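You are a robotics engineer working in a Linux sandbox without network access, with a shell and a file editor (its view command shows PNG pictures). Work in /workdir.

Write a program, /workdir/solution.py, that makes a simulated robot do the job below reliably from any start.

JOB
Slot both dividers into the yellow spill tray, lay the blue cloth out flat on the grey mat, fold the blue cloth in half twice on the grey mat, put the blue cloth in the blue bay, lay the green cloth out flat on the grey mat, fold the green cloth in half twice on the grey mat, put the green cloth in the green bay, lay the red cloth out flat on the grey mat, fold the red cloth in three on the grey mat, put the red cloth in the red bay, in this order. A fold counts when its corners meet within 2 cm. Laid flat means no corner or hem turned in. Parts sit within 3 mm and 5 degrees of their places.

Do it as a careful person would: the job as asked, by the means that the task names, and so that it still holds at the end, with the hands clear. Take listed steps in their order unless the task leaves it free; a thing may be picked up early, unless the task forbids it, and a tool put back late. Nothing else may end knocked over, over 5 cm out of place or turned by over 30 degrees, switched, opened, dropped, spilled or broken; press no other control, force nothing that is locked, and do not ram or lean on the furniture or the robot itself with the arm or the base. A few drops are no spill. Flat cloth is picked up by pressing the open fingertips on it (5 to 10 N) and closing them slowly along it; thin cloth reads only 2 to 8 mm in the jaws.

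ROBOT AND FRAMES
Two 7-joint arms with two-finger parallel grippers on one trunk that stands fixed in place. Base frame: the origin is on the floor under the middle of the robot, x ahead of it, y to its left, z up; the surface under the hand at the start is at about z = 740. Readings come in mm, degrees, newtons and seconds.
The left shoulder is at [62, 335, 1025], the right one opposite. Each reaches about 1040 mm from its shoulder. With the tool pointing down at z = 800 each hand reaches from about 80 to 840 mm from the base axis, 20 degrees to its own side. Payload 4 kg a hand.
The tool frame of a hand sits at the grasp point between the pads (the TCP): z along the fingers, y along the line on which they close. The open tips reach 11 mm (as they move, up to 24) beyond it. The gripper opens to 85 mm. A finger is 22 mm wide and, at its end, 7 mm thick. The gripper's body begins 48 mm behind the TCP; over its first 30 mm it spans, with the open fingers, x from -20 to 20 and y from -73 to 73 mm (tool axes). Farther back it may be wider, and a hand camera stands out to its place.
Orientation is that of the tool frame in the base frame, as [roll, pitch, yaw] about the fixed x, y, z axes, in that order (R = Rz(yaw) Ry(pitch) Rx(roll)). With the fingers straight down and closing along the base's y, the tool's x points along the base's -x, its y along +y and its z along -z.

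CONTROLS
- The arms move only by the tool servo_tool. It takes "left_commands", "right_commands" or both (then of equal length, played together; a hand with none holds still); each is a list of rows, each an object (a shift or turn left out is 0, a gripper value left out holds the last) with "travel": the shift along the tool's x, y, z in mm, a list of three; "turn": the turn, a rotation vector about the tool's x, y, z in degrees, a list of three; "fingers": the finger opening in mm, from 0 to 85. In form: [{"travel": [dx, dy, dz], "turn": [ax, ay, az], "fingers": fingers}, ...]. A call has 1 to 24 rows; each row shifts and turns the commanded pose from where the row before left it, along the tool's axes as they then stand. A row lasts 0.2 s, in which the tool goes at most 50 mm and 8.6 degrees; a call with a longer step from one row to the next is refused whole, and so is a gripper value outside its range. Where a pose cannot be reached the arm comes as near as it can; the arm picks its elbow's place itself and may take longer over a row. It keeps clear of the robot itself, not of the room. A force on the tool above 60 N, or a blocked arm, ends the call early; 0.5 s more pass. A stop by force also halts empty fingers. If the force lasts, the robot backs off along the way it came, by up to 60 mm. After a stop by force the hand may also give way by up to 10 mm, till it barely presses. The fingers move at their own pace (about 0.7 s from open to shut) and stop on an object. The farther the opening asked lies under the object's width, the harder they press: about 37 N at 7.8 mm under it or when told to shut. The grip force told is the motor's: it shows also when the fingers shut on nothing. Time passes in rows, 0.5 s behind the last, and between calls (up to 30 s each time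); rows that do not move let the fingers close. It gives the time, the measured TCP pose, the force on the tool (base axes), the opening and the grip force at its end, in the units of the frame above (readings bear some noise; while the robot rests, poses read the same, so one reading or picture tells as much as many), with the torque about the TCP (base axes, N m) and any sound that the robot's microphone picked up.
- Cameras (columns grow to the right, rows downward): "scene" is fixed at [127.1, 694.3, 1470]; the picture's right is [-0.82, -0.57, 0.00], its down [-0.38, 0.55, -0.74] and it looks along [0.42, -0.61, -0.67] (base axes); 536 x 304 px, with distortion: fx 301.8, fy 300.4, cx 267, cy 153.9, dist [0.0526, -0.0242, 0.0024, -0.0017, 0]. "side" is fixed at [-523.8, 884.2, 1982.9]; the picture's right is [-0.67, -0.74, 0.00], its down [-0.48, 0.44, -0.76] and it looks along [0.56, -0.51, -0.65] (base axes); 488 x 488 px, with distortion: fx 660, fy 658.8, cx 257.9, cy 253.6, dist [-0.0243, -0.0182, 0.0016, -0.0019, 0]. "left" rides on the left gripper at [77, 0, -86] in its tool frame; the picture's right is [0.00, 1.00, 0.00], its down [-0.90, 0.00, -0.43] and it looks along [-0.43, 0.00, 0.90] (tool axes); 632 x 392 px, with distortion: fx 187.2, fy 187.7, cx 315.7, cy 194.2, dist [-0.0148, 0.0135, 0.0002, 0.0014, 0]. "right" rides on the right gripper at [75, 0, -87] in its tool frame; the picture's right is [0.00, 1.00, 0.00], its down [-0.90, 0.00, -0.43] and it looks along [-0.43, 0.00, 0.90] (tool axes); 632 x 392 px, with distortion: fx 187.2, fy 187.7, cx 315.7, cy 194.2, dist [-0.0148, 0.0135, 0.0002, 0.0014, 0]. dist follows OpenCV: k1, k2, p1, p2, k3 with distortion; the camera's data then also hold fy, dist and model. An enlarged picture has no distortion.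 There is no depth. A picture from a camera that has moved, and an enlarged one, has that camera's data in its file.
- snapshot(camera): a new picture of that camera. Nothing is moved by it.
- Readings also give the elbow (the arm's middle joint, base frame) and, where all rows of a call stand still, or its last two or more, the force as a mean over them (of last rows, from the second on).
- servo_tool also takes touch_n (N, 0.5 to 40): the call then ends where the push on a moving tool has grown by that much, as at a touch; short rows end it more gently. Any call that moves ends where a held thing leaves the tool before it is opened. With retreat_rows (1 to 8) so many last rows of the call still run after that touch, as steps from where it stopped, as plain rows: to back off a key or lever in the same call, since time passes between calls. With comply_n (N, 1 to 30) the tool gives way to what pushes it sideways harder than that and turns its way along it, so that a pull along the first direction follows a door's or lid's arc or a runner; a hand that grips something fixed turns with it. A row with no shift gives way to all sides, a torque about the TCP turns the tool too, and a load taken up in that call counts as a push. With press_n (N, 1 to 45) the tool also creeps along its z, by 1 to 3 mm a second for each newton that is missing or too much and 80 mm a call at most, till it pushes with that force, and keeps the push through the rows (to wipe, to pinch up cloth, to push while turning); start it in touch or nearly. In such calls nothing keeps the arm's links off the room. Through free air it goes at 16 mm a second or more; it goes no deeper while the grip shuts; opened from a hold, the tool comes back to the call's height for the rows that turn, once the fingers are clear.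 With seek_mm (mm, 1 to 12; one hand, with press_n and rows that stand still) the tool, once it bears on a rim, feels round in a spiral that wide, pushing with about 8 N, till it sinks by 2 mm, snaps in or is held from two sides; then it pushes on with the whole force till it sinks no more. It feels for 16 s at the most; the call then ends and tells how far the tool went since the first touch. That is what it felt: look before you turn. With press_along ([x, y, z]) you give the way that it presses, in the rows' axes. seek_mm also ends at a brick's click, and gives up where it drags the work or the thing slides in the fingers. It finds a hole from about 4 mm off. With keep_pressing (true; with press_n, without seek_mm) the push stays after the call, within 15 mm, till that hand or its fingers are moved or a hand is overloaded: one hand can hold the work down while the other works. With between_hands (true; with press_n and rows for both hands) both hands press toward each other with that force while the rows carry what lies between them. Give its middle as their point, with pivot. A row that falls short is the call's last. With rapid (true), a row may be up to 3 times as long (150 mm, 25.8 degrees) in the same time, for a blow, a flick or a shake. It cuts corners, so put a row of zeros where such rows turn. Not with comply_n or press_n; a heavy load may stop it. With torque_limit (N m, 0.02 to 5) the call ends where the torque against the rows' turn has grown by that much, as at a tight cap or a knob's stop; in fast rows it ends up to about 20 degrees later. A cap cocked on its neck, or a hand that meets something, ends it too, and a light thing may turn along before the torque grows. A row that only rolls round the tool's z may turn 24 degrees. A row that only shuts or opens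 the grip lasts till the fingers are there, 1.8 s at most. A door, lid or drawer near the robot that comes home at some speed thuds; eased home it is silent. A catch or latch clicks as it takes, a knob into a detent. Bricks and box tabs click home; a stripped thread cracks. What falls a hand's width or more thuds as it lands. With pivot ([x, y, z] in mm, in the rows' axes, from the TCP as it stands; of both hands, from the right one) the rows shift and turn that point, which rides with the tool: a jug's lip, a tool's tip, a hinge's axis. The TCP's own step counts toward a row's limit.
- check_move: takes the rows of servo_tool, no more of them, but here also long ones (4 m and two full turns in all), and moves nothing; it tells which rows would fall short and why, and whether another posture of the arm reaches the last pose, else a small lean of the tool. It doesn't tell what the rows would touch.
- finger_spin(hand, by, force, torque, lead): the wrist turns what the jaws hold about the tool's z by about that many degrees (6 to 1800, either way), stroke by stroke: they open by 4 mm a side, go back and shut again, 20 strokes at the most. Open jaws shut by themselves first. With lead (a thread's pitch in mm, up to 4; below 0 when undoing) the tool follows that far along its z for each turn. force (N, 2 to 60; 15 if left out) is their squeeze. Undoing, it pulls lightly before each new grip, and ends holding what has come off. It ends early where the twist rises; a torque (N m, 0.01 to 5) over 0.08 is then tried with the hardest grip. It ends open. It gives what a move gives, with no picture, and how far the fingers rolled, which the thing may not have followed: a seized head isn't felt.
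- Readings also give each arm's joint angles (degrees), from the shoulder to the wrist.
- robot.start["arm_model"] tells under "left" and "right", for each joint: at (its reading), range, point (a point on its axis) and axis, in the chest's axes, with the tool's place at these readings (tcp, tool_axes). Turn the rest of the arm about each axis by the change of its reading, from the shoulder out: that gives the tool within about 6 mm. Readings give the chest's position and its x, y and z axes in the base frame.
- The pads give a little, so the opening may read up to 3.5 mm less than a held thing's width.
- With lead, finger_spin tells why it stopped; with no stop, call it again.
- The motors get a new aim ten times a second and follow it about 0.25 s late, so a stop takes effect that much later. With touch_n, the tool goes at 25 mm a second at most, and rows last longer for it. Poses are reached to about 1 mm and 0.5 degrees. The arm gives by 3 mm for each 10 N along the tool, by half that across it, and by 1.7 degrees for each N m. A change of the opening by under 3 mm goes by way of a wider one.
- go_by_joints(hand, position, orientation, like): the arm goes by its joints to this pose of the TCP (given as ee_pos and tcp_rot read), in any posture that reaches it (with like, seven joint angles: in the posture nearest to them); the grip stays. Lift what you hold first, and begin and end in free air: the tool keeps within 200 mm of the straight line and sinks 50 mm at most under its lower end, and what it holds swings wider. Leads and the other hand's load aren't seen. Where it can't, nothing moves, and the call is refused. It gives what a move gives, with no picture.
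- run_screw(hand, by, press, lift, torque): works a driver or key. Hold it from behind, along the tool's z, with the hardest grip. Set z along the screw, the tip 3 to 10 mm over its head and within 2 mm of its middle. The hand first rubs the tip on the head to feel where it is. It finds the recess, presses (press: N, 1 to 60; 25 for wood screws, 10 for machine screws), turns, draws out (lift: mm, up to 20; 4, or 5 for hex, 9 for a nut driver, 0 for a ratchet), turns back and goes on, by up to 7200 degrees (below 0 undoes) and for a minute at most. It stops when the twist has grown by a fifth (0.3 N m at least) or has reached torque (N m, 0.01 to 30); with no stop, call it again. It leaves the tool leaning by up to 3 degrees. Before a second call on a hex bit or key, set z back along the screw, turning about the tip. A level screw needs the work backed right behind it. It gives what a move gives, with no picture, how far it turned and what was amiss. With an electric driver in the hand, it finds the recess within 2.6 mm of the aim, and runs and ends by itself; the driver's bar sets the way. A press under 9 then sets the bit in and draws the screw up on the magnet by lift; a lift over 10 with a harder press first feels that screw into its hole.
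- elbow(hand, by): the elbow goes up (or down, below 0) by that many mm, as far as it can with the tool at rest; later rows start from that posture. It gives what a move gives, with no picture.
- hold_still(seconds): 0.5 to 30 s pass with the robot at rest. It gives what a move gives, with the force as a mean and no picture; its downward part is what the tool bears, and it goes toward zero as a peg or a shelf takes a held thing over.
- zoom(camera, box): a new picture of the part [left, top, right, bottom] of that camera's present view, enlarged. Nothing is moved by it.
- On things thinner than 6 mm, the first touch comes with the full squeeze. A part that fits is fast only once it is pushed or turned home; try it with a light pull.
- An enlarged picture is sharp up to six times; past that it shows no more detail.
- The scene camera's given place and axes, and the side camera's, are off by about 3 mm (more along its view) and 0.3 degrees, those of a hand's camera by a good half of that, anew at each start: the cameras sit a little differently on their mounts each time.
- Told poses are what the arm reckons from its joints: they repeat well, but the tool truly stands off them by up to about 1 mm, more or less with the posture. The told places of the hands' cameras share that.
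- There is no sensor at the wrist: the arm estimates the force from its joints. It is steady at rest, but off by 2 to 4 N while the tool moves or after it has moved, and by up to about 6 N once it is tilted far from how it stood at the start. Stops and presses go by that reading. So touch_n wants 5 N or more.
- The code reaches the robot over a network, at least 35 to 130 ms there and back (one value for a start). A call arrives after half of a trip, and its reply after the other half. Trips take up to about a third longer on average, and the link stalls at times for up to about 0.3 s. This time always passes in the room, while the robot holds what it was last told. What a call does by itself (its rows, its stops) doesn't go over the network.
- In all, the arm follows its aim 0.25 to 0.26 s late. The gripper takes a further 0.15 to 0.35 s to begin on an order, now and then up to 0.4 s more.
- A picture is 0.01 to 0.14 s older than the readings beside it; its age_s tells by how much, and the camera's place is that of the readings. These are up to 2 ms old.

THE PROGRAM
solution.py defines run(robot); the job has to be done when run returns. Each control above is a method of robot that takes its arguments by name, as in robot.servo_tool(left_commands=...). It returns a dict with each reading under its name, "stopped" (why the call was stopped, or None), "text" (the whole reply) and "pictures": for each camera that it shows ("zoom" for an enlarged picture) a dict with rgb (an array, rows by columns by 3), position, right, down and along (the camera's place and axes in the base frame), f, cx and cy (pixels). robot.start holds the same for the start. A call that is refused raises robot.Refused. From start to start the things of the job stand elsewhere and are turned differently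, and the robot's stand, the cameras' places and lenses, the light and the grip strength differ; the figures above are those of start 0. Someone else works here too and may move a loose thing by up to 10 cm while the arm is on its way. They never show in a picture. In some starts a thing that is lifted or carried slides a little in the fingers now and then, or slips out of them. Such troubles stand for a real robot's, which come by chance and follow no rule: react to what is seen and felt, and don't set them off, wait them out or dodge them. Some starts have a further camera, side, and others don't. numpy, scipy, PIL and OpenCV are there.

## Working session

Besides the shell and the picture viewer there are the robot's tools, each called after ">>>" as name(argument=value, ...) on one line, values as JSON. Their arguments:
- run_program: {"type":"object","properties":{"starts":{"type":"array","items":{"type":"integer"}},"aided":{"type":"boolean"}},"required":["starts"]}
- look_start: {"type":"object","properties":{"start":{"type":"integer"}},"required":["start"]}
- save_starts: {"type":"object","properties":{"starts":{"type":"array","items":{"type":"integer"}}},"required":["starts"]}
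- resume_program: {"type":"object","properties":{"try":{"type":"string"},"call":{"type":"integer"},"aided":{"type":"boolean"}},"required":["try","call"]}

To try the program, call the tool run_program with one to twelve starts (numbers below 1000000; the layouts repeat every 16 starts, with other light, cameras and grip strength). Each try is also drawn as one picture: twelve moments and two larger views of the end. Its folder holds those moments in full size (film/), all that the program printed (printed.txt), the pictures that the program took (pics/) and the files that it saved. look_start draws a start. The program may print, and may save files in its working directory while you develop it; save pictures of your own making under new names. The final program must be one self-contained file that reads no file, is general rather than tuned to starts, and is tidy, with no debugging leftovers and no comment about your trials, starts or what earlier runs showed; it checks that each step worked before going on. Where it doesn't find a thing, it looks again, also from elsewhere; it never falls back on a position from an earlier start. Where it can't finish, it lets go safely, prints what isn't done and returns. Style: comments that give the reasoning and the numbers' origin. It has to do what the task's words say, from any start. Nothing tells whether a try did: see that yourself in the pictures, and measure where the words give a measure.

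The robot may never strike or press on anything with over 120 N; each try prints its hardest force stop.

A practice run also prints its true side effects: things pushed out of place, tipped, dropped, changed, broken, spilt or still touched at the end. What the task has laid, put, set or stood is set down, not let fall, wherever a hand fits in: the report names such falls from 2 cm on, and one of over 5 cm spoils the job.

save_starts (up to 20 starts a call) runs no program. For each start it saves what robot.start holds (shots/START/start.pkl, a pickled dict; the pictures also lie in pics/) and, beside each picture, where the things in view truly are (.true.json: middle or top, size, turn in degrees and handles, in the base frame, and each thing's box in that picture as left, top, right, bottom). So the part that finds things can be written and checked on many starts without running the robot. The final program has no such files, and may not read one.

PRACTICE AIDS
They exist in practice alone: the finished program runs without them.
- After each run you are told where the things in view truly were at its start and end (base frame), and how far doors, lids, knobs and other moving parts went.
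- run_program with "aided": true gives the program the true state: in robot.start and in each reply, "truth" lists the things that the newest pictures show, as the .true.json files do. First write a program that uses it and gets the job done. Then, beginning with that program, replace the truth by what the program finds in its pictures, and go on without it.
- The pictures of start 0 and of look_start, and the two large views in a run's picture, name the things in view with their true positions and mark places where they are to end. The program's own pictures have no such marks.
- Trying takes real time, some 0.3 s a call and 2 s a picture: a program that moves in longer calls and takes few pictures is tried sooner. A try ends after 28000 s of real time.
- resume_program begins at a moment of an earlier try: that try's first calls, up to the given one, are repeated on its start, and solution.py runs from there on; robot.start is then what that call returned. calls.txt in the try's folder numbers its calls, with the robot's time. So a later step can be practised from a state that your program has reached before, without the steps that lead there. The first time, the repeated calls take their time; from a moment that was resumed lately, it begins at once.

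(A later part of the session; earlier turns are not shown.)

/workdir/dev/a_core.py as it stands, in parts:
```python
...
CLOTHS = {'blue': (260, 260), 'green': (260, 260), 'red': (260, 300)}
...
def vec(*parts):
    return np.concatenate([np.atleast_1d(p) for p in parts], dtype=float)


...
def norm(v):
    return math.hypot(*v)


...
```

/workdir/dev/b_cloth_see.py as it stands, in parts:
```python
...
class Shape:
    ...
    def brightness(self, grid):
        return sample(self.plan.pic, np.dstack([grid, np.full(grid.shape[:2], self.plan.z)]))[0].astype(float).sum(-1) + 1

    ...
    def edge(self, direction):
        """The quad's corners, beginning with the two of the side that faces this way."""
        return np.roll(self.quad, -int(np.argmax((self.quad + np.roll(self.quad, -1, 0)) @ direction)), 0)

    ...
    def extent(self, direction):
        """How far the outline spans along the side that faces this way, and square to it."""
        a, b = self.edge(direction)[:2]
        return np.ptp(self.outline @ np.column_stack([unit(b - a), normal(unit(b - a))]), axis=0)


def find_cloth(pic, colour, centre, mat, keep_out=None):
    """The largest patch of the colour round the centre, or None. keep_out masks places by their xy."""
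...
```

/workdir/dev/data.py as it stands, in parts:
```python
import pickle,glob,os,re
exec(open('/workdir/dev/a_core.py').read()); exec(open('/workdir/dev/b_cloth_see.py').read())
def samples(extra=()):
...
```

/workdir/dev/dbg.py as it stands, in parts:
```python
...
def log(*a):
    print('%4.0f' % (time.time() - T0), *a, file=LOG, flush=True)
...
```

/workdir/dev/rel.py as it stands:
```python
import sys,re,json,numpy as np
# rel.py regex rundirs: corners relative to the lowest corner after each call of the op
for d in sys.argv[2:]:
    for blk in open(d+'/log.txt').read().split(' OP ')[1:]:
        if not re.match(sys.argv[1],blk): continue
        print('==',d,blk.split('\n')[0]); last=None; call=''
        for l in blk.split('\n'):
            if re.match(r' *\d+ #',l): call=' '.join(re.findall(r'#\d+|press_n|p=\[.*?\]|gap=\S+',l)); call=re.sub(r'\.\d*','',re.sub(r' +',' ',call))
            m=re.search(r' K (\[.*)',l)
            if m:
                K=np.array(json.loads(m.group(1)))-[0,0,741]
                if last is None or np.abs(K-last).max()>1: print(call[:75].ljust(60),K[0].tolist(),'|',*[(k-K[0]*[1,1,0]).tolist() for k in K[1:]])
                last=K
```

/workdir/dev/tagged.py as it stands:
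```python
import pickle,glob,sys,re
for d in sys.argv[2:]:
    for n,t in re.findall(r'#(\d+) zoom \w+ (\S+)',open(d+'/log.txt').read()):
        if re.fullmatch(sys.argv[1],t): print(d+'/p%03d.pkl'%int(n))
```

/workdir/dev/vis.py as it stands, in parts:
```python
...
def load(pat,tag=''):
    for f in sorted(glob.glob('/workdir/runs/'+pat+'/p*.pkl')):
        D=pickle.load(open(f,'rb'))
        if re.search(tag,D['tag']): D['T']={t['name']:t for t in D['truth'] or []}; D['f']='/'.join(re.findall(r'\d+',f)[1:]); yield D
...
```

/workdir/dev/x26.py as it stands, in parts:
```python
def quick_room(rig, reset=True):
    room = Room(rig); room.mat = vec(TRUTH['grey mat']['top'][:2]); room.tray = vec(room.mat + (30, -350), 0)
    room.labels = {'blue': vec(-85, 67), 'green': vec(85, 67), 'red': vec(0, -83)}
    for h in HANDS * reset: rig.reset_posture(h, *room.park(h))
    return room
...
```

View /tmp/m.png

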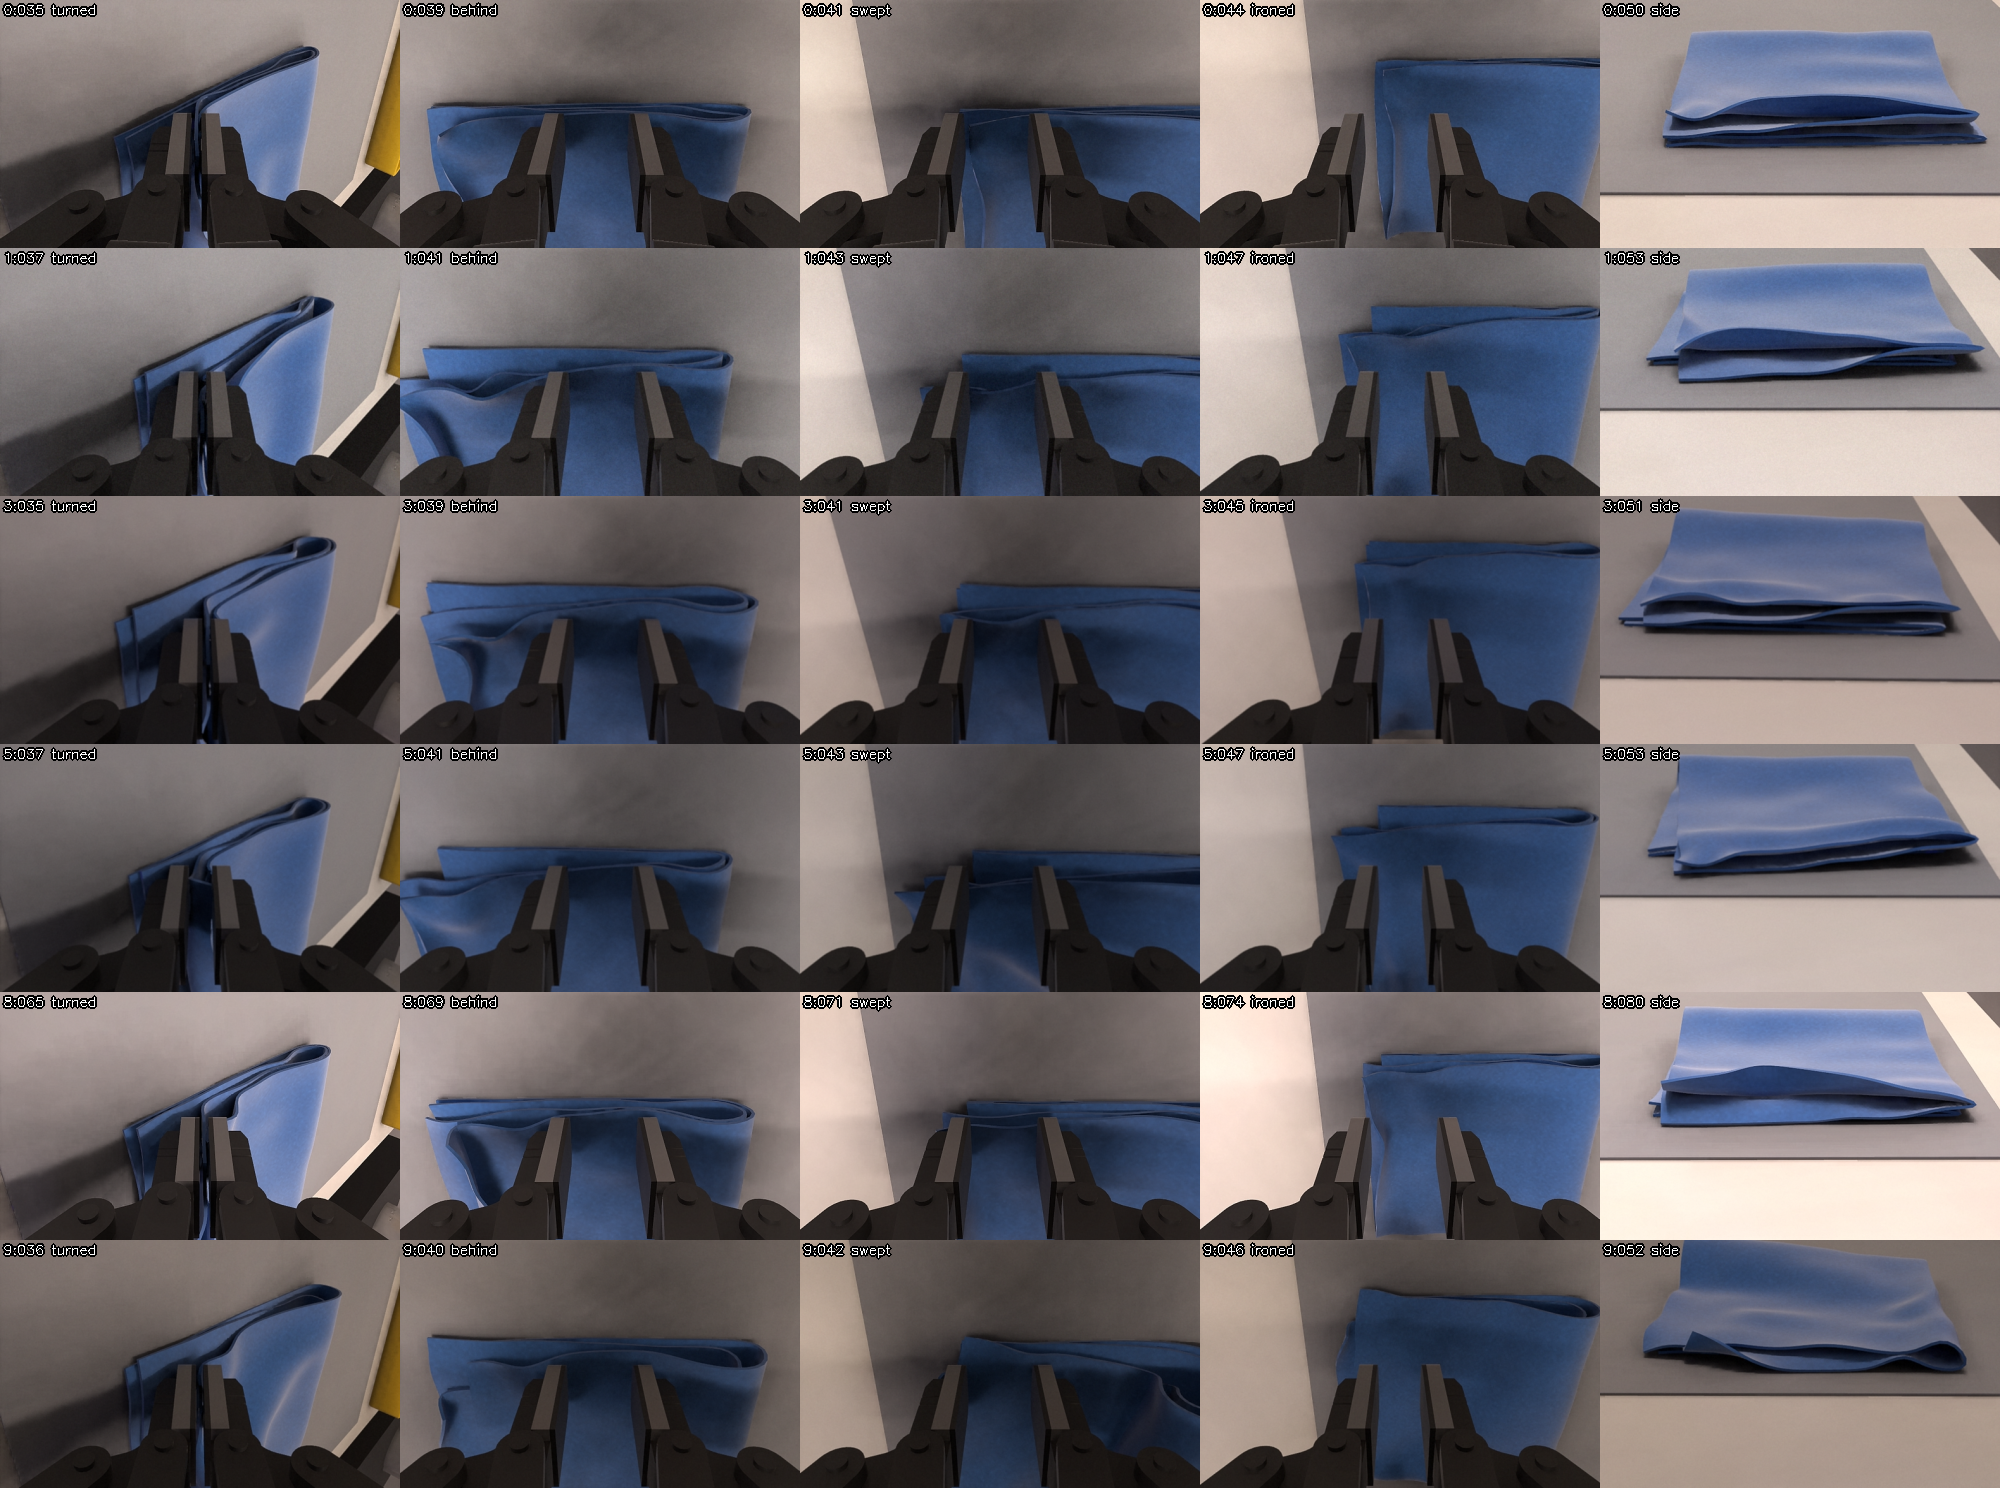

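```bash
cd /workdir; cat dev/show.py | head -30; for s in 1 3 5 9 12 2; do awk '/OP foldA/{f=1} f&&/STATE|SEEN/{print; n++} n==2{exit}' runs/045_start$s/log.txt; done | cut -c1-170; HALF=170 python3 dev/show.py 6 330 $(python3 dev/tagged.py 'foldA|foldC' runs/045_start{0,1,3,5,9,12,2,13,4})
```

```text
import sys,pickle,glob,os; sys.path.insert(0,'/workdir/dev')
from a_core import *
# usage: show.py cols size files...   (map view: far = up, left = left)
cols,size=int(sys.argv[1]),int(sys.argv[2]); ims=[]
for f in sys.argv[3:]:
    D=pickle.load(open(f,'rb')); p=D['pic']
    if os.environ.get('RAW'):
        im=p['rgb'][...,::-1].copy()
        if p['down'][2]>.7: im=im[::-1,::-1].copy()
        im=cv2.resize(im,(size,size*392//632),interpolation=cv2.INTER_AREA)
    else:
        H,W=p['rgb'].shape[:2]
        ray=p['along']+p['right']*(W/2-p['cx'])/p['f']+p['down']*(H/2-p['cy'])/p['f']
        t=(741-p['position'][2])/ray[2]; c=p['position']+t*ray; half=float(os.environ.get('HALF',0)) or abs(t)*H/p['f']/2*1.05
        pl=Plan(p,c[:2]-half,c[:2]+half,742,2*half/size)
        im=np.ascontiguousarray((pl.rgb*pl.seen[...,None])[:size,:size].transpose(1,0,2)[::-1,::-1,::-1])
        for t in D.get('truth') or []:
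            if 'own_corners' in t:
                for k,X in enumerate(np.array(t['own_corners'],float)):
                    X=p['position']+(X-p['position'])*(742-p['position'][2])/(X[2]-p['position'][2])
                    u=pl.to_px(X); q=(int(size-1-u[1]),int(size-1-u[0]))
                    cv2.circle(im,q,6,(0,255,255),1); cv2.putText(im,str(k),(q[0]+6,q[1]-6),0,.45,(0,255,255),1)
    s=f.split('/')[-2].split('_')[-1][5:]+':'+f.split('/')[-1][1:-4]+' '+str(D.get('tag',''))
    cv2.putText(im,s,(3,14),0,0.45,(0,0,0),3);cv2.putText(im,s,(3,14),0,0.45,(255,255,255),1)
    ims.append(im)
H=max(i.shape[0] for i in ims);W=max(i.shape[1] for i in ims)
m=np.zeros(((len(ims)+cols-1)//cols*H,cols*W,3),np.uint8)
for k,i in enumerate(ims): m[k//cols*H:k//cols*H+i.shape[0],k%cols*W:k%cols*W+i.shape[1]]=i
cv2.imwrite('/tmp/m.png',m)
 179 STATE 0.5 752.0 edges [  3. 256.   9. 258.] diag 256 258 [[475, 130, 744], [456, -125, 747], [464, -126, 744], [473, 132, 742]]
 179 SEEN 33122 [126. 260. 131. 256.] [1. 4. 2. 0.] [[342, -117], [468, -125], [477, 135], [347, 139]] EXT [261. 132.]
 171 STATE 0.5 754.0 edges [  2. 255.   6. 257.] diag 257 255 [[473, 132, 744], [453, -122, 754], [451, -124, 749], [472, 132, 742]]
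 171 SEEN 32436 [121. 259. 130. 258.] [1. 5. 3. 0.] [[337, -121], [457, -130], [474, 128], [344, 137]] EXT [260. 132.]
 170 STATE 0.5 753.0 edges [  3. 256.   4. 258.] diag 260 254 [[471, 139, 744], [471, -117, 744], [470, -121, 743], [470, 137, 742]]
 170 SEEN 33225 [256. 127. 261. 131.] [0. 2. 5. 3.] [[344, 137], [348, -118], [475, -121], [474, 140]] EXT [261. 132.]
 183 STATE 0.51 756.0 edges [  4. 255.  11. 256.] diag 254 257 [[473, 235, 744], [458, -20, 749], [469, -19, 747], [470, 237, 742]]
 183 SEEN 33148 [256. 125. 261. 130.] [1. 4. 6. 2.] [[344, 238], [350, -18], [475, -23], [474, 238]] EXT [263. 132.]
 146 STATE 0.51 753.0 edges [ 15. 257.  11. 256.] diag 266 247 [[461, 146, 746], [473, -111, 744], [470, -120, 749], [472, 136, 742]]
 146 SEEN 33366 [259. 128. 266. 127.] [ 1.  1.  4. 10.] [[347, 140], [346, -119], [474, -119], [474, 147]] EXT [268. 130.]
 266 STATE 0.53 755.0 edges [259.  33. 255.  20.] diag 275 237 [[454, -177, 743], [480, -156, 742], [466, 98, 753], [471, 81, 743]]
 266 SEEN 34353 [255. 139. 279. 123.] [ 2.  1. 25.  1.] [[346, 85], [350, -170], [489, -182], [469, 96]] EXT [276. 145.]
```

View /tmp/m.png

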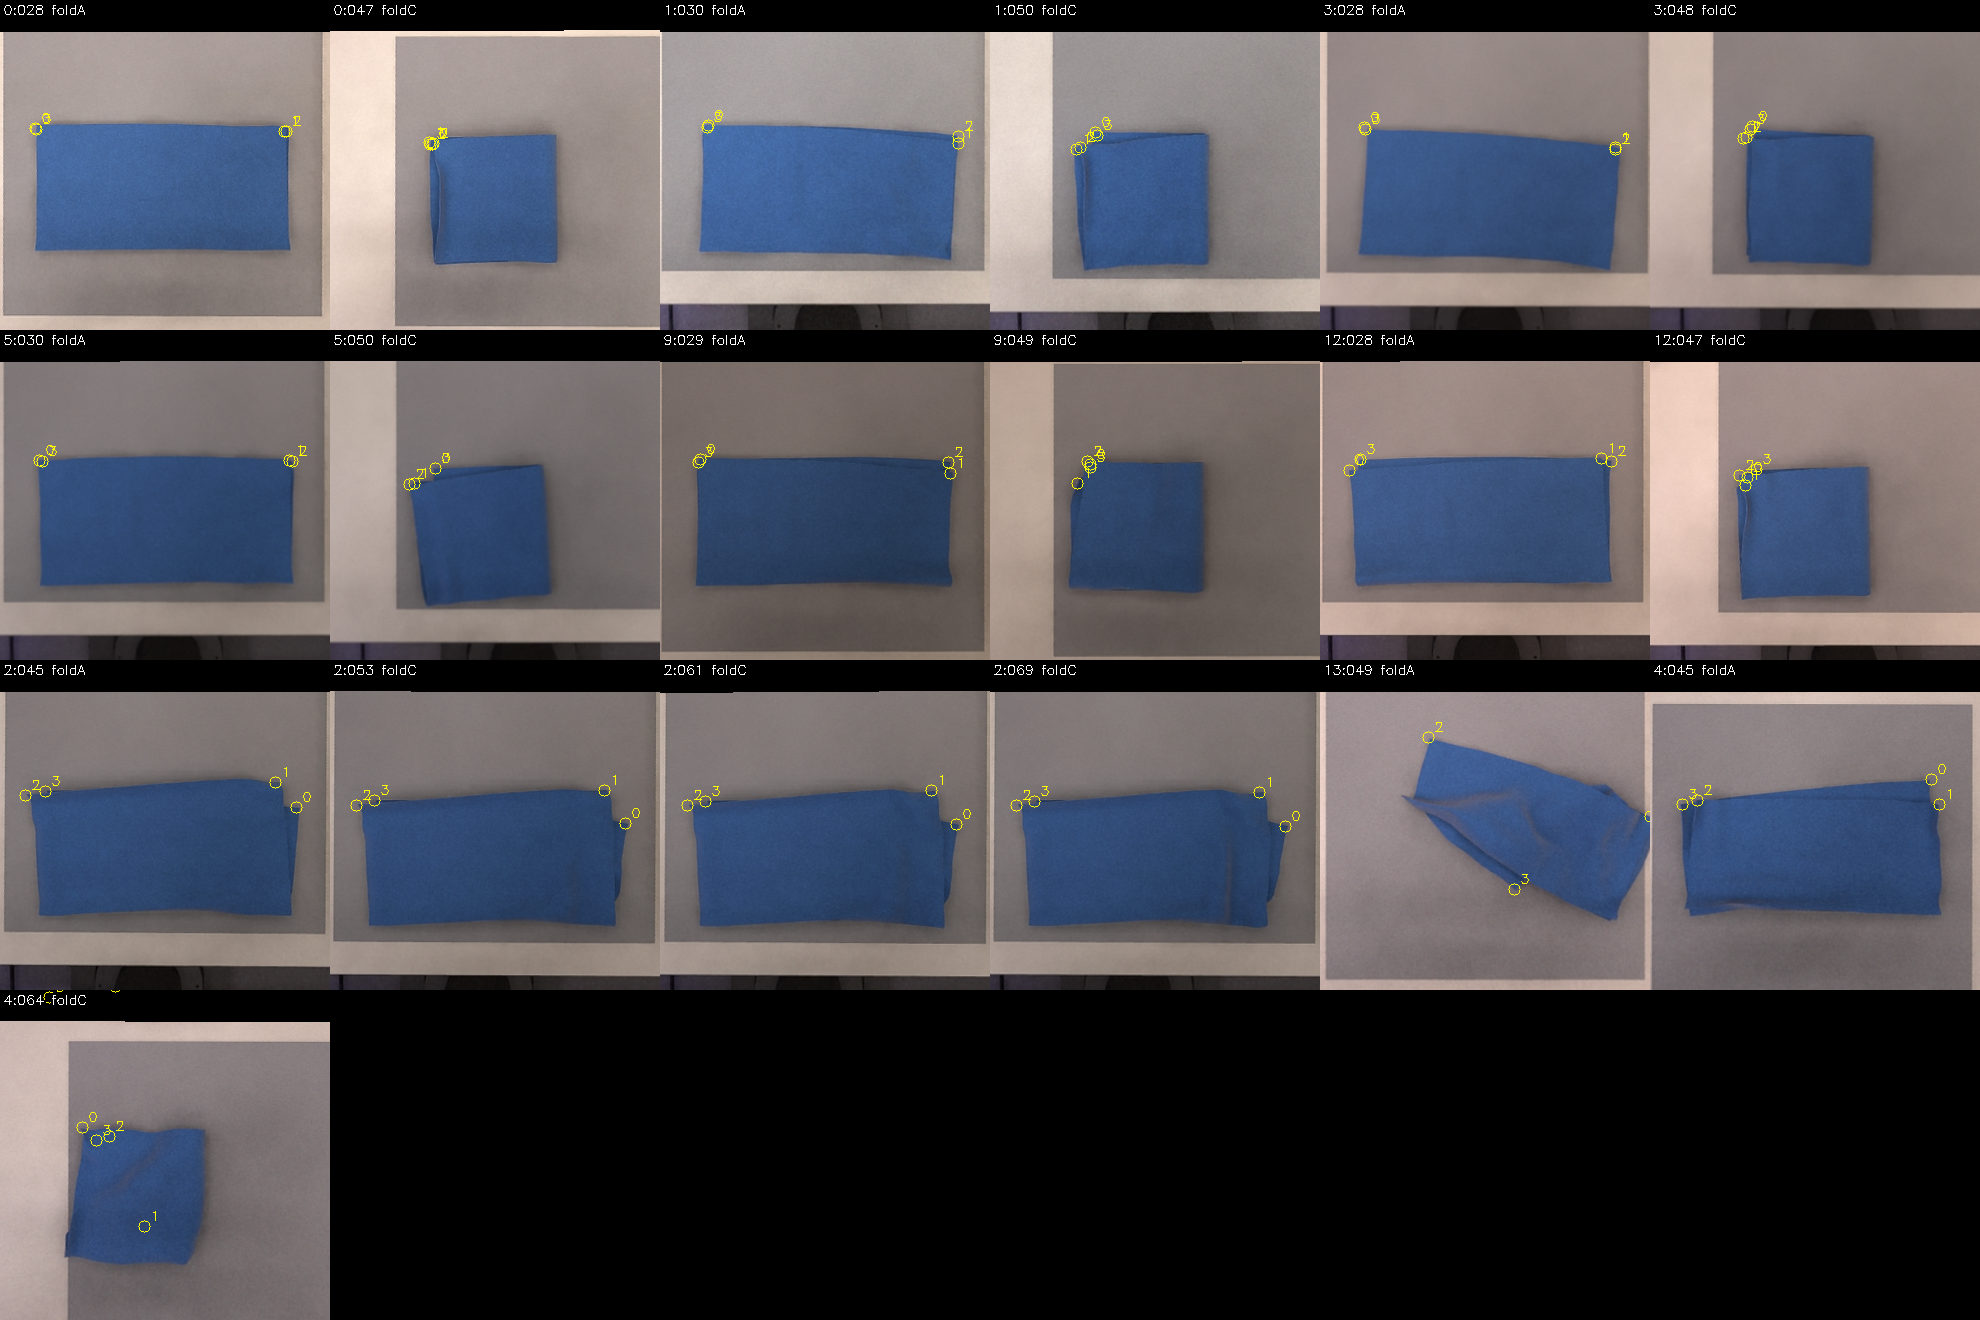

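```bash
cd /workdir; python3 dev/f1.py runs/045_* | cut -c1-190; python3 dev/rel.py foldC runs/045_start{10,4,9,12,8} | cut -c1-130; python3 dev/rel.py foldA runs/045_start13 | cut -c1-150; grep -h "out of reach\|leant" runs/045_start{0,1,5,15}/log.txt | sed 's/F=\[[^]]*\]//g' | cut -c1-330 | head -8;  RAW=1 python3 dev/show.py 5 400 $(python3 dev/tagged.py 'turned|behind|foldC|side|stow' runs/045_start{10,4,12,8})
```

```text
045_start0   delta   6 z0 near  9 far  7 -> far-near [0. 5.] z  1 11 | delta   6 z0 near 15 far  1 -> far-near [1. 0.] z  1  4 [4.4, 4.0]
             gap 4.4 draw near [15. -2.] far [-13.  -1.] | gap 4.0 draw near [16.  2.] far [-13.   0.] 2
045_start1   delta   5 z0 near  9 far  2 -> far-near [-8.  1.] z  3  6 | delta   2 z0 near  9 far  1 -> far-near [ 2. -2.] z  1  3 [4.5, 2.6]
             gap 4.5 draw near [19.  1.] far [-20.  -1.] | gap 2.6 draw near [16.  1.] far [-12.   1.] 2
045_start10  delta  -0 z0 near 10 far  8 -> far-near [6. 0.] z  1 19 | delta   1 z0 near 14 far  1 -> far-near [ 4. -4.] z  1  9 [3.9, 2.9]
             gap 3.9 draw near [23. -1.] far [-30.  -6.] | gap 2.9 draw near [12.  0.] far [-15.  -4.] 2
045_start12  delta   3 z0 near  7 far  1 -> far-near [3. 9.] z  8  3 | delta   4 z0 near 14 far  1 -> far-near [-11.  10.] z  1  5 [3.5, 8.4]
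             gap 3.5 draw near [11.  1.] far [-13.   2.] | gap 8.4 draw near [21.  4.] far [-20.   2.] 2
045_start13  delta   3 z0 near 12 far 10 -> far-near [ 5. 13.] z  0  7 | delta   1 z0 near  1 far  5 -> far-near [156.  88.] z  1  5 [7.3, 7.3]
             gap 7.3 draw near [27. -7.] far [-19.  -1.] | gap 7.3 draw near [15. -4.] far [-18.   0.] 2
045_start2   delta  -1 z0 near  2 far  1 -> far-near [26. 21.] z  2  1 | delta   0 z0 near  3 far 10 -> far-near [-5. 17.] z  2 12 [4.1, 2.4]
             gap 4.1 draw near [21.  0.] far [-6. -4.] | gap 2.4 draw near [18. -2.] far [-16.   4.] 2
045_start3   delta   2 z0 near 11 far  2 -> far-near [2. 2.] z  8 13 | delta   1 z0 near  6 far  1 -> far-near [1. 0.] z  1  3 [2.9, 2.1]
             gap 2.9 draw near [ 27. -11.] far [-20.  -1.] | gap 2.1 draw near [16. -5.] far [-15.  -1.] 2
045_start4   delta   1 z0 near  1 far 11 -> far-near [-25.  -6.] z  7 16 | delta  -2 z0 near  1 far 12 -> far-near [  4. -15.] z 14 14 [2.3, 3.6]
             gap 2.3 draw near [5. 6.] far [-19.   7.] | gap 3.6 draw near [25.  3.] far [-26.   6.] 2
045_start5   delta   3 z0 near  8 far  1 -> far-near [1. 4.] z  2  3 | delta   2 z0 near  9 far  1 -> far-near [1. 2.] z  1  3 [2.4, 2.4]
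             gap 2.4 draw near [16.  0.] far [-13.  -1.] | gap 2.4 draw near [18.  3.] far [-13.   2.] 2
045_start8   delta   4 z0 near 11 far 10 -> far-near [0. 6.] z  3 13 | delta  -1 z0 near 13 far  5 -> far-near [ 2. -1.] z  1 14 [3.6, 2.4]
             gap 3.6 draw near [16. -1.] far [-13.  -5.] | gap 2.4 draw near [17.  1.] far [-14.   3.] 2
045_start9   delta   2 z0 near  2 far  3 -> far-near [-11.  -1.] z  6  8 | delta   3 z0 near 13 far  1 -> far-near [ 3. -2.] z  1  3 [8.8, 3.8]
             gap 8.8 draw near [11.  0.] far [-18.  -1.] | gap 3.8 draw near [18.  3.] far [-14.   0.] 2
== runs/045_start10 foldC
#43 p=[475 -94 845] gap=39 p=[ 353 -108 845] gap=40          [463, -122, 19] | [10, 251, 9] [6, 255, 1] [-6, 0, 1]
#45 p=[ 451 -116 767] gap=39 p=[ 351 -108 768] gap=40        [463, -122, 17] | [10, 251, 9] [6, 255, 1] [-6, -1, 1]
#46 press_n p=[ 451 -116 765] gap=40 p=[ 353 -107 767] gap=40 [464, -124, 11] | [9, 253, 9] [5, 257, 1] [-7, 1, 1]
#47 press_n p=[451 -97 767] gap=2 p=[356 -90 769] gap=7      [464, -98, 17] | [9, 223, 7] [4, 231, 1] [-9, -23, 1]
#48 p=[453 118 769] gap=1 p=[352 121 772] gap=2              [466, 111, 21] | [7, 15, 7] [2, 22, 1] [-106, -103, 9]
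#50 p=[453 118 770 ] gap=15 p=[352 121 772] gap=16           [458, 121, 29] | [14, 6, 7] [10, 12, 1] [-95, -118, 11]
#51 p=[454 138 850] gap=15 p=[341 140 851] gap=16            [465, 131, 9] | [7, -2, 8] [3, 2, 1] [-102, -128, 11]
#54 p=[453 114 775 ] gap=24 p=[352 118 776] gap=25           [465, 132, 9] | [7, -3, 8] [3, 1, 1] [-115, -97, 14]
#56 press_n p=[453 114 769] gap=24 p=[356 119 770] gap=25    [466, 132, 4] | [6, -3, 3] [2, 1, 1] [-114, -96, 14]
#57 p=[453 115 828] gap=24 p=[356 118 827] gap=25            [465, 132, 8] | [7, -3, 7] [3, 1, 1] [-113, -97, 13]
== runs/045_start4 foldC
#46 p=[459 23 845] gap=39 p=[291 -36 845] gap=40             [446, -9, 7] | [-25, -6, 16] [-21, 235, 14] [-25, 250, 14]
#48 p=[435 -3 766] gap=39 p=[317 -11 767] gap=40             [446, -9, 7] | [-28, -6, 17] [-21, 235, 14] [-25, 250, 14]
#50 press_n p=[433 14 767] gap=2 p=[317 6 767] gap=3         [440, 15, 13] | [-27, 9, 32] [-16, 207, 14] [-18, 225, 14]
#51 p=[429 233 772] gap=2 p=[306 222 776] gap=3              [436, 225, 22] | [-105, -54, 15] [-11, 1, 9] [-14, 15, 14]
#53 p=[430 233 771] gap=15 p=[306 221 776] gap=16            [431, 231, 19] | [-100, -60, 16] [-7, -1, 3] [-9, 13, 10]
#54 p=[428 253 832] gap=15 p=[299 235 821] gap=16            [432, 231, 15] | [-102, -61, 16] [-8, -2, 12] [-10, 9, 14]
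#55 p=[433 175 775] gap=24 p=[313 169 777] gap=25            [432, 231, 14] | [-99, -61, 13] [-8, -2, 12] [-10, 9, 14]
#57 p=[429 230 774] gap=24 p=[311 223 775] gap=25            [434, 260, 8] | [-95, -59, 10] [-8, -27, 6] [-13, -13, 6]
#59 press_n p=[429 230 771] gap=24 p=[312 223 770] gap=25    [434, 260, 1] | [-93, -60, 7] [-8, -27, 3] [-12, -13, 1]
#60 p=[429 230 831] gap=24 p=[312 222 830] gap=25            [435, 262, 1] | [-99, -65, 15] [-9, -29, 5] [-13, -15, 2]
== runs/045_start9 foldC
#30 p=[486 11 846] gap=39 p=[332 -31 845] gap=40             [473, 235, 3] | [-15, -255, 8] [-4, -254, 6] [-3, 2, 1]
#33 press_n p=[461 -11 765] gap=40 p=[357 -7 766] gap=40     [473, 235, 3] | [-15, -255, 7] [-5, -253, 8] [-3, 2, 1]
#34 press_n p=[462 3 767] gap=3 p=[359 10 768] gap=3         [473, 233, 3] | [-20, -228, 6] [-9, -229, 5] [-3, 4, 1]
#35 p=[456 228 769] gap=2 p=[351 217 775] gap=2              [473, 233, 3] | [-26, -19, 15] [-15, -20, 14] [-3, 4, 1]
#37 p=[456 226 770 ] gap=15 p=[352 217 775] gap=16           [474, 234, 3] | [-29, -21, 24] [-13, -16, 14] [-3, 3, 1]
#38 p=[455 247 849] gap=15 p=[342 230 858] gap=16            [473, 236, 3] | [-29, -8, 18] [-10, -16, 6] [-3, 1, 1]
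#41 p=[457 219 775] gap=24 p=[354 221 778] gap=24            [473, 236, 3] | [-19, 7, 16] [2, -2, 3] [-3, 1, 1]
#43 press_n p=[457 220 770] gap=24 p=[355 221 773 ] gap=24   [473, 236, 3] | [-19, 8, 11] [2, -2, 4] [-3, 1, 1]
#44 press_n p=[457 216 770] gap=16 p=[356 217 771] gap=14    [473, 236, 2] | [-17, 8, 14] [3, -2, 3] [-3, 1, 1]
#45 p=[456 216 827] gap=16 p=[356 217 831] gap=16            [473, 236, 3] | [-20, 11, 14] [3, 4, 2] [-3, 1, 1]
== runs/045_start12 foldC
#29 p=[491 -82 844] gap=40 p=[ 334 -133 845] gap=40          [461, 146, 5] | [12, -257, 3] [9, -266, 8] [11, -10, 1]
#33 press_n p=[465 -90 771 ] gap=2 p=[360 -91 767 ] gap=6    [465, 142, 6] | [-3, -231, 10] [-2, -231, 14] [6, -6, 1]
#34 p=[465 131 769] gap=2 p=[357 127 773] gap=4              [464, 144, 3] | [-2, -26, 14] [-1, -24, 18] [8, -8, 1]
#36 p=[465 131 769] gap=15 p=[357 126 773] gap=15            [464, 145, 3] | [-3, -25, 21] [2, -24, 20] [8, -9, 1]
#37 p=[472 151 848] gap=15 p=[354 144 854] gap=15            [464, 145, 4] | [-6, 3, 12] [4, 0, 15] [8, -9, 1]
#40 p=[468 129 777] gap=24 p=[361 123 775 ] gap=24           [464, 145, 3] | [-6, 3, 11] [3, 6, 9] [8, -9, 1]
#42 press_n p=[466 129 770] gap=24 p=[362 124 769] gap=25    [464, 145, 2] | [-9, -1, 5] [0, 6, 3] [8, -9, 1]
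#43 p=[465 129 828] gap=24 p=[362 123 827] gap=24            [464, 145, 3] | [-8, 1, 10] [2, 7, 9] [8, -9, 1]
== runs/045_start8 foldC
#59 p=[488 -84 846] gap=40 p=[ 353 -105 845] gap=40          [471, 136, 14] | [0, -251, 13] [0, -257, 3] [-2, 1, 1]
#62 press_n p=[ 463 -109 764] gap=40 p=[ 353 -106 767] gap=40 [471, 136, 14] | [0, -244, 19] [0, -257, 4] [-2, 1, 1]
#63 press_n p=[464 -93 767] gap=3 p=[355 -88 769] gap=9      [471, 135, 14] | [0, -228, 27] [0, -228, 2] [-2, 2, 1]
#64 p=[459 126 771] gap=3 p=[350 125 773] gap=9              [472, 135, 7] | [-6, -8, 30] [-6, -25, 15] [-2, 2, 1]
#66 p=[460 126 771] gap=16 p=[350 124 772] gap=15            [473, 137, 4] | [-7, -5, 25] [-6, -29, 21] [-2, 0, 1]
#67 p=[459 146 851 ] gap=16 p=[338 142 850] gap=15           [472, 137, 7] | [-6, 3, 6] [-6, -14, 24] [-1, 0, 1]
#70 p=[460 121 776] gap=25 p=[350 121 777] gap=24            [472, 137, 5] | [-6, 10, 1] [-7, 11, 13] [-1, 0, 1]
#72 press_n p=[460 121 770] gap=25 p=[353 121 771] gap=24    [472, 137, 3] | [-6, 11, 1] [-7, 12, 5] [-1, 0, 1]
#73 p=[460 121 829] gap=25 p=[353 121 829] gap=24            [472, 137, 7] | [-6, 10, 1] [-8, 9, 18] [-1, 0, 1]
== runs/045_start13 foldA
#39 p=[428 118 835] gap=48 p=[424 -93 836] gap=48            [297, -114, 12] | [256, -2, 10] [258, 251, 5] [2, 249, 1]
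#42 press_n p=[430 116 767 ] gap=7 p=[427 -91 767] gap=7     [324, -121, 11] | [210, 4, 9] [213, 258, 7] [-10, 252, 1]
#43 p=[428 117 832] gap=0 p=[427 -92 833] gap=3              [365, -150, 8] | [112, 10, 9] [163, 258, 6] [-52, 248, 1]
#44 p=[354 114 769] gap=0 p=[355 -93 772 ] gap=2             [439, -171, 0] | [4, 13, 8] [85, 237, 4] [-71, 149, 1]
 240 #37 t=96.1  L p=[462.5 195.4 791.2]  gap=15.6 q=[-31  52 -29 113 -40  34  47] R p=[348.5 184.3 782.7]  gap=16.0 q=[ 77  91   2   6  35 118 121] !! right hand out of reach, approached as far as the arm can: row 2 (row 2: joint 6 at its end (1 is at the shoulder); short by 11.0 mm and 0.0 degrees)
  93 #15 t=45.8  L p=[399.6 115.6 828.4]  gap=1.6 q=[102 115 129 135 -90  93 -67] R p=[ 391.5 -100.1  821.3]  gap=1.6 q=[ 90  38  51 138  35  -8  10] !! left hand out of reach, approached as far as the arm can: row 9 (row 9: the arm would meet the robot's body; short by 15.0 mm and 0.0 degrees)
  95 #15 t=45.3  L p=[403.4 114.6 831.1]  gap=1.5 q=[102 114 128 134 -89  91 -67] R p=[ 391.5 -100.1  820.3]  gap=1.5 q=[ 90  38  50 137  36  -7   8] !! left hand out of reach, approached as far as the arm can: row 9 (row 9: the arm would meet the robot's body; short by 18.0 mm and 0.0 degrees)
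 105 #17 t=49.4  L p=[ 300.1 -148.3  840.4]  gap=13.6 q=[ 77  78   0  26  28 118 -66] R p=[ 543.1 -148.3  846. ]  gap=13.6 q=[-16  52 -18  89 -38  60  32] !! left hand out of reach, approached as far as the arm can: row 5 (row 5: the arm would meet the other arm; short by 6.0 mm and 0.0 degrees)
 303 #46 t=113.4  L p=[ 310.5 -139.   786.1]  gap=13.6 q=[ 70  78  -1  29  18 111 -72] R p=[ 530.9 -123.7  780.5]  gap=13.6 q=[-31  67 -48  98  -7  32  13] !! the right upper arm leant on something, up to 64 N | stopped in row 3 (right hand): the arm was blocked (upper arm on something outside); the commanded pose is now the mea
 305 #47 t=114.4  L p=[ 314.6 -134.3  793.7]  gap=13.6 q=[ 70  75  -1  34  17 107 -73] R p=[ 524.6 -124.7  781.3]  gap=13.6 q=[-31  67 -48  99  -7  32  12] !! the right upper arm leant on something, up to 41 N | stopped in row 1 (right hand): the arm was blocked; the commanded pose is now the measured one
 310 #48 t=117.5 {'hand': 'right'} R p=[ 419.7 -370.1  960.2]  gap=13.6 q=[ -7  13   0 109   0  58   7] !! the right upper arm leant on something, up to 9 N
```

View /tmp/m.png

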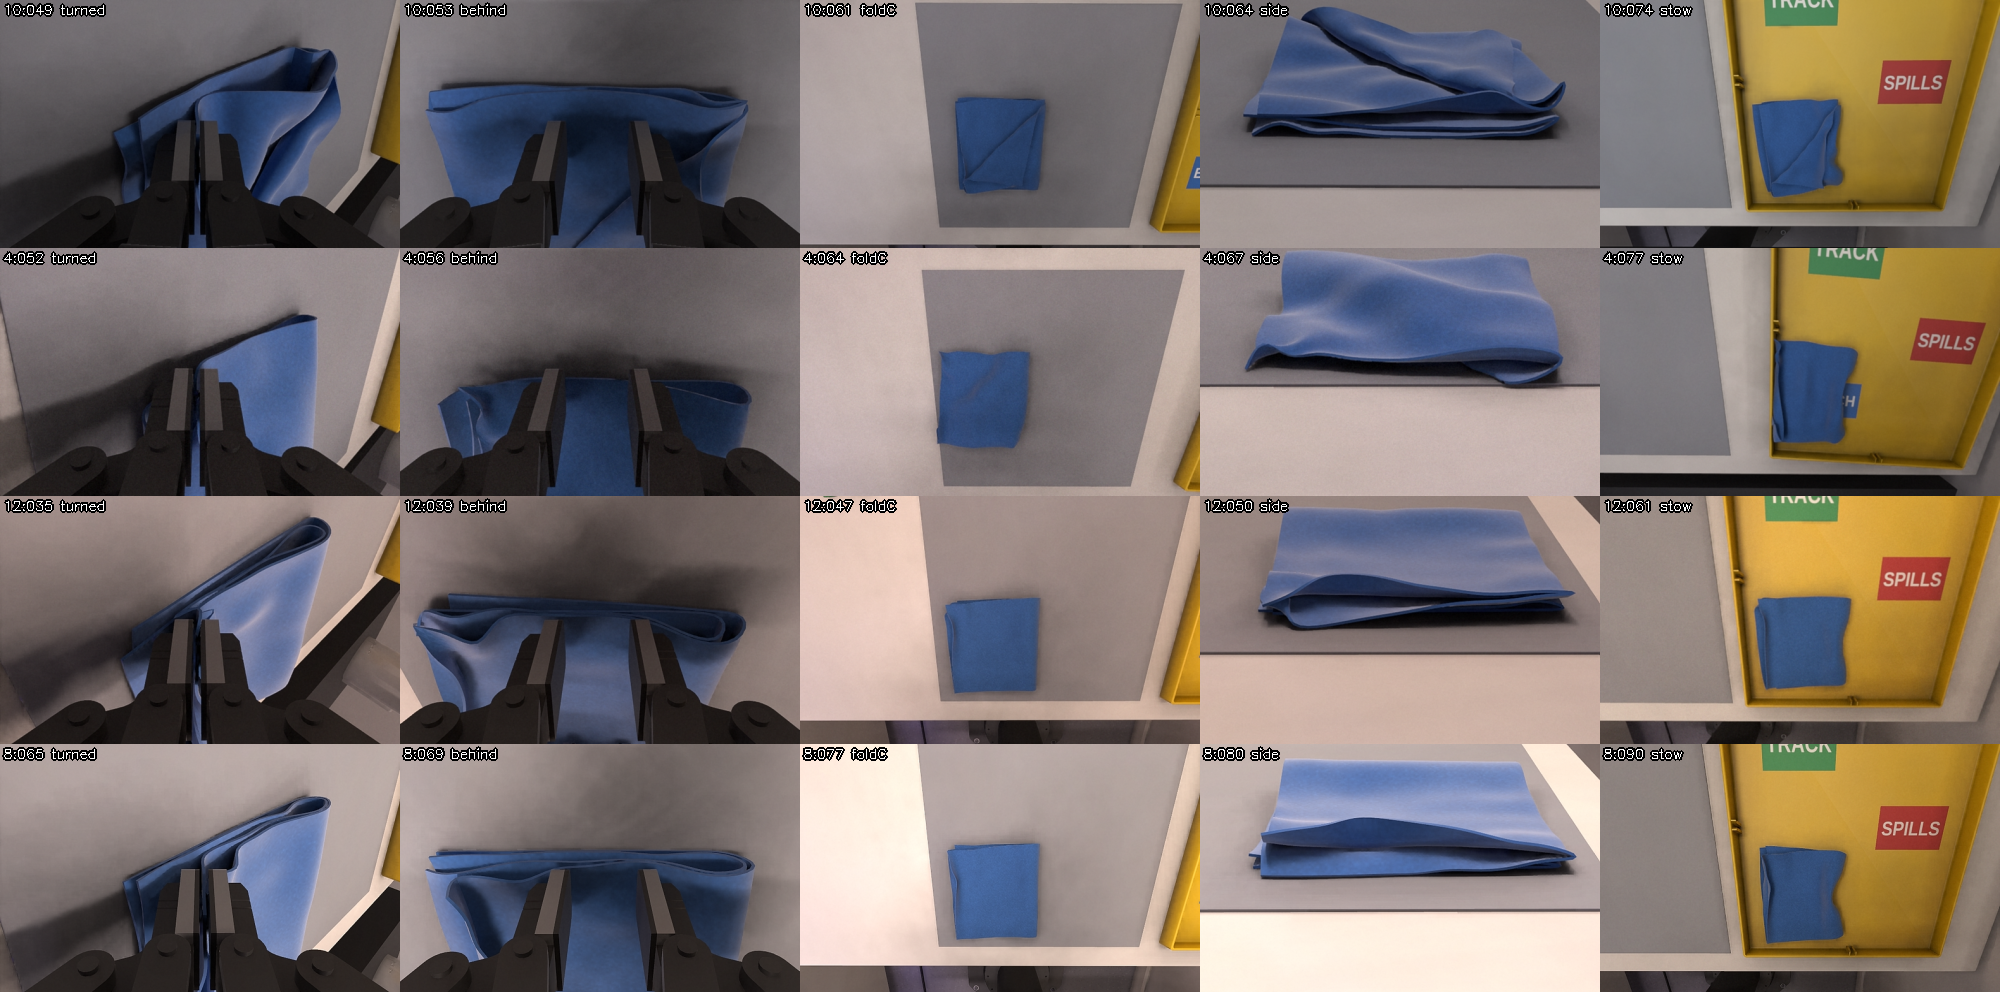

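```bash
cd /workdir; cat dev/looks.py; grep -l "leant" runs/0{39,40,41,42,43,45}_*/log.txt | tr '\n' ' '; cat > dev/even.py <<'E'
import sys,pickle,glob,re
exec(open('/workdir/dev/a_core.py').read()); exec(open('/workdir/dev/b_cloth_see.py').read())
np.set_printoptions(precision=0,suppress=True,linewidth=200)
def uneven(s, side, margins):
    a,b,c,d=s.edge(side); u=np.linspace(0,1,90)
    w,l=norm(b-a),norm(d-a)
    uu=np.linspace(margins[0]/w,1-margins[0]/w,100)[:,None,None]; vv=np.linspace(margins[1]/l,1-margins[2]/l,80)[None,:,None]
    grid=(a*(1-uu)+b*uu)*(1-vv)+(d*(1-uu)+c*uu)*vv
    L=np.log(s.brightness(grid)); L=ndimage.gaussian_filter(L,1.0)
    hp=L-ndimage.gaussian_filter(L,6)
    return np.percentile(np.abs(hp),99.5)*100, np.percentile(np.abs(L-np.median(L)),99)*100
for f in sorted(sum([glob.glob(d+'/p*.pkl') for d in sys.argv[2:]],[])):
    D=pickle.load(open(f,'rb'))
    if not re.fullmatch(sys.argv[1],D['tag']): continue
    T={t['name']:t for t in D['truth']}; p=D['pic']
    if 'grey mat' not in T: continue
    mat=vec(T['grey mat']['top'][:2])
    for c in CLOTHS:
        t=T.get(c+' cloth')
        if t and norm(vec(t['centre'][:2])-mat)<130:
            s=find_cloth(p,c,vec(t['centre'][:2],746),mat); K=np.array(t['own_corners'],float)
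            if s is None or s.area>26000 and c!='red': continue
            d=np.linalg.norm(K[:,None,:2]-K[:,:2],axis=2).max()
            print(f[5:],c,'d %3.0f'%d,s.extent(X),'%.1f %.1f'%uneven(s,Y,(12,38,22)))
E
python3 dev/even.py 'foldC|foldB' runs/04[1235]_*
```

```text
"""cache of all cloth look pictures with truth"""
import sys,re,glob,pickle,os
src=''.join(open('/workdir/dev/'+f).read() for f in ('a_core.py','b_cloth_see.py'))
exec(src)
def looks(pats):
    for d in sorted(sum((glob.glob('/workdir/runs/'+p) for p in pats),[])):
        try: t=open(d+'/log.txt').read()
        except: continue
        c='blue'
        for blk in t.split(' OP ')[1:]:
            name=blk.split('\n')[0]
            if name.startswith('begin'): c=name.split()[1]
            if 'STATE' not in blk or name.startswith(('fold','stow')): continue
            z=re.findall(r'#(\d+) zoom left',blk.split('STATE')[0])
            if not z: continue
            f=d+'/p%03d.pkl'%int(z[-1]); D=pickle.load(open(f,'rb'))
            T={x['name']:x for x in D['truth'] or []}
            if c+' cloth' not in T: continue
            yield f,name,c,D['pic'],T
def mat_of(f):
    n=int(re.findall(r'start(\d+)',f)[-1])%16
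    import json
    for g in glob.glob('/workdir/shots/%d/pics/*.true.json'%n):
        for t in json.load(open(g))['things']:
            if 'mat' in t['name']: return np.array(t.get('top') or t.get('middle'))[:2]
def shape_of(f,c,pic,T):
    K=np.array(T[c+' cloth']['own_corners'],float)
    return find_cloth(pic,c,vec(K[:,:2].mean(0),742),mat_of(f)),K
runs/041_start0/log.txt runs/041_start6/log.txt runs/041_start7/log.txt runs/045_start15/log.txt runs/045_start4/log.txt 041_start0/p067.pkl blue d  25 [137. 134.] 4.3 16.5
041_start10/p071.pkl green d  29 [134. 135.] 6.3 16.1
041_start3/p063.pkl blue d  38 [148. 134.] 2.9 10.5
041_start5/p130.pkl red d 267 [112. 263.] 3.5 13.8
041_start6/p122.pkl blue d  83 [163. 171.] 14.8 47.0
041_start7/p082.pkl green d  40 [145. 131.] 4.8 13.1
041_start9/p063.pkl blue d  43 [149. 136.] 4.2 14.6
042_start0/p043.pkl blue d  11 [125. 132.] 4.1 12.5
042_start10/p088.pkl blue d  47 [134. 142.] 6.6 13.3
042_start12/p072.pkl blue d  33 [137. 134.] 4.2 11.3
042_start2/p057.pkl blue d  14 [131. 132.] 3.7 9.9
042_start5/p043.pkl blue d  19 [137. 135.] 2.9 9.0
042_start8/p057.pkl blue d  12 [127. 132.] 2.8 9.5
042_start9/p085.pkl blue d  23 [129. 132.] 3.6 11.9
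043_start0/p047.pkl blue d  16 [139. 140.] 66.9 116.4
043_start1/p060.pkl blue d  28 [133. 140.] 3.6 11.6
043_start10/p064.pkl blue d  88 [131. 133.] 18.9 24.9
043_start11/p086.pkl blue d  68 [153. 142.] 3.0 11.7
043_start2/p045.pkl blue d 126 [139. 140.] 4.9 11.2
043_start3/p062.pkl blue d 159 [134. 131.] 13.1 17.5
043_start4/p063.pkl blue d   3 [126. 132.] 4.0 11.3
043_start5/p048.pkl blue d  18 [130. 133.] 2.8 7.6
043_start8/p060.pkl blue d 157 [138. 130.] 16.8 22.9
045_start0/p047.pkl blue d   5 [129. 131.] 3.6 13.0
045_start1/p050.pkl blue d  26 [138. 140.] 4.2 10.0
045_start10/p061.pkl blue d 152 [127. 136.] 17.7 22.6
045_start12/p047.pkl blue d  19 [134. 131.] 3.4 10.7
045_start3/p048.pkl blue d  15 [132. 135.] 2.7 9.0
045_start4/p064.pkl blue d 118 [140. 138.] 4.2 11.7
045_start5/p050.pkl blue d  30 [141. 140.] 3.3 10.7
045_start8/p077.pkl blue d  12 [129. 133.] 3.0 9.2
045_start9/p049.pkl blue d  24 [136. 133.] 3.5 12.2
```

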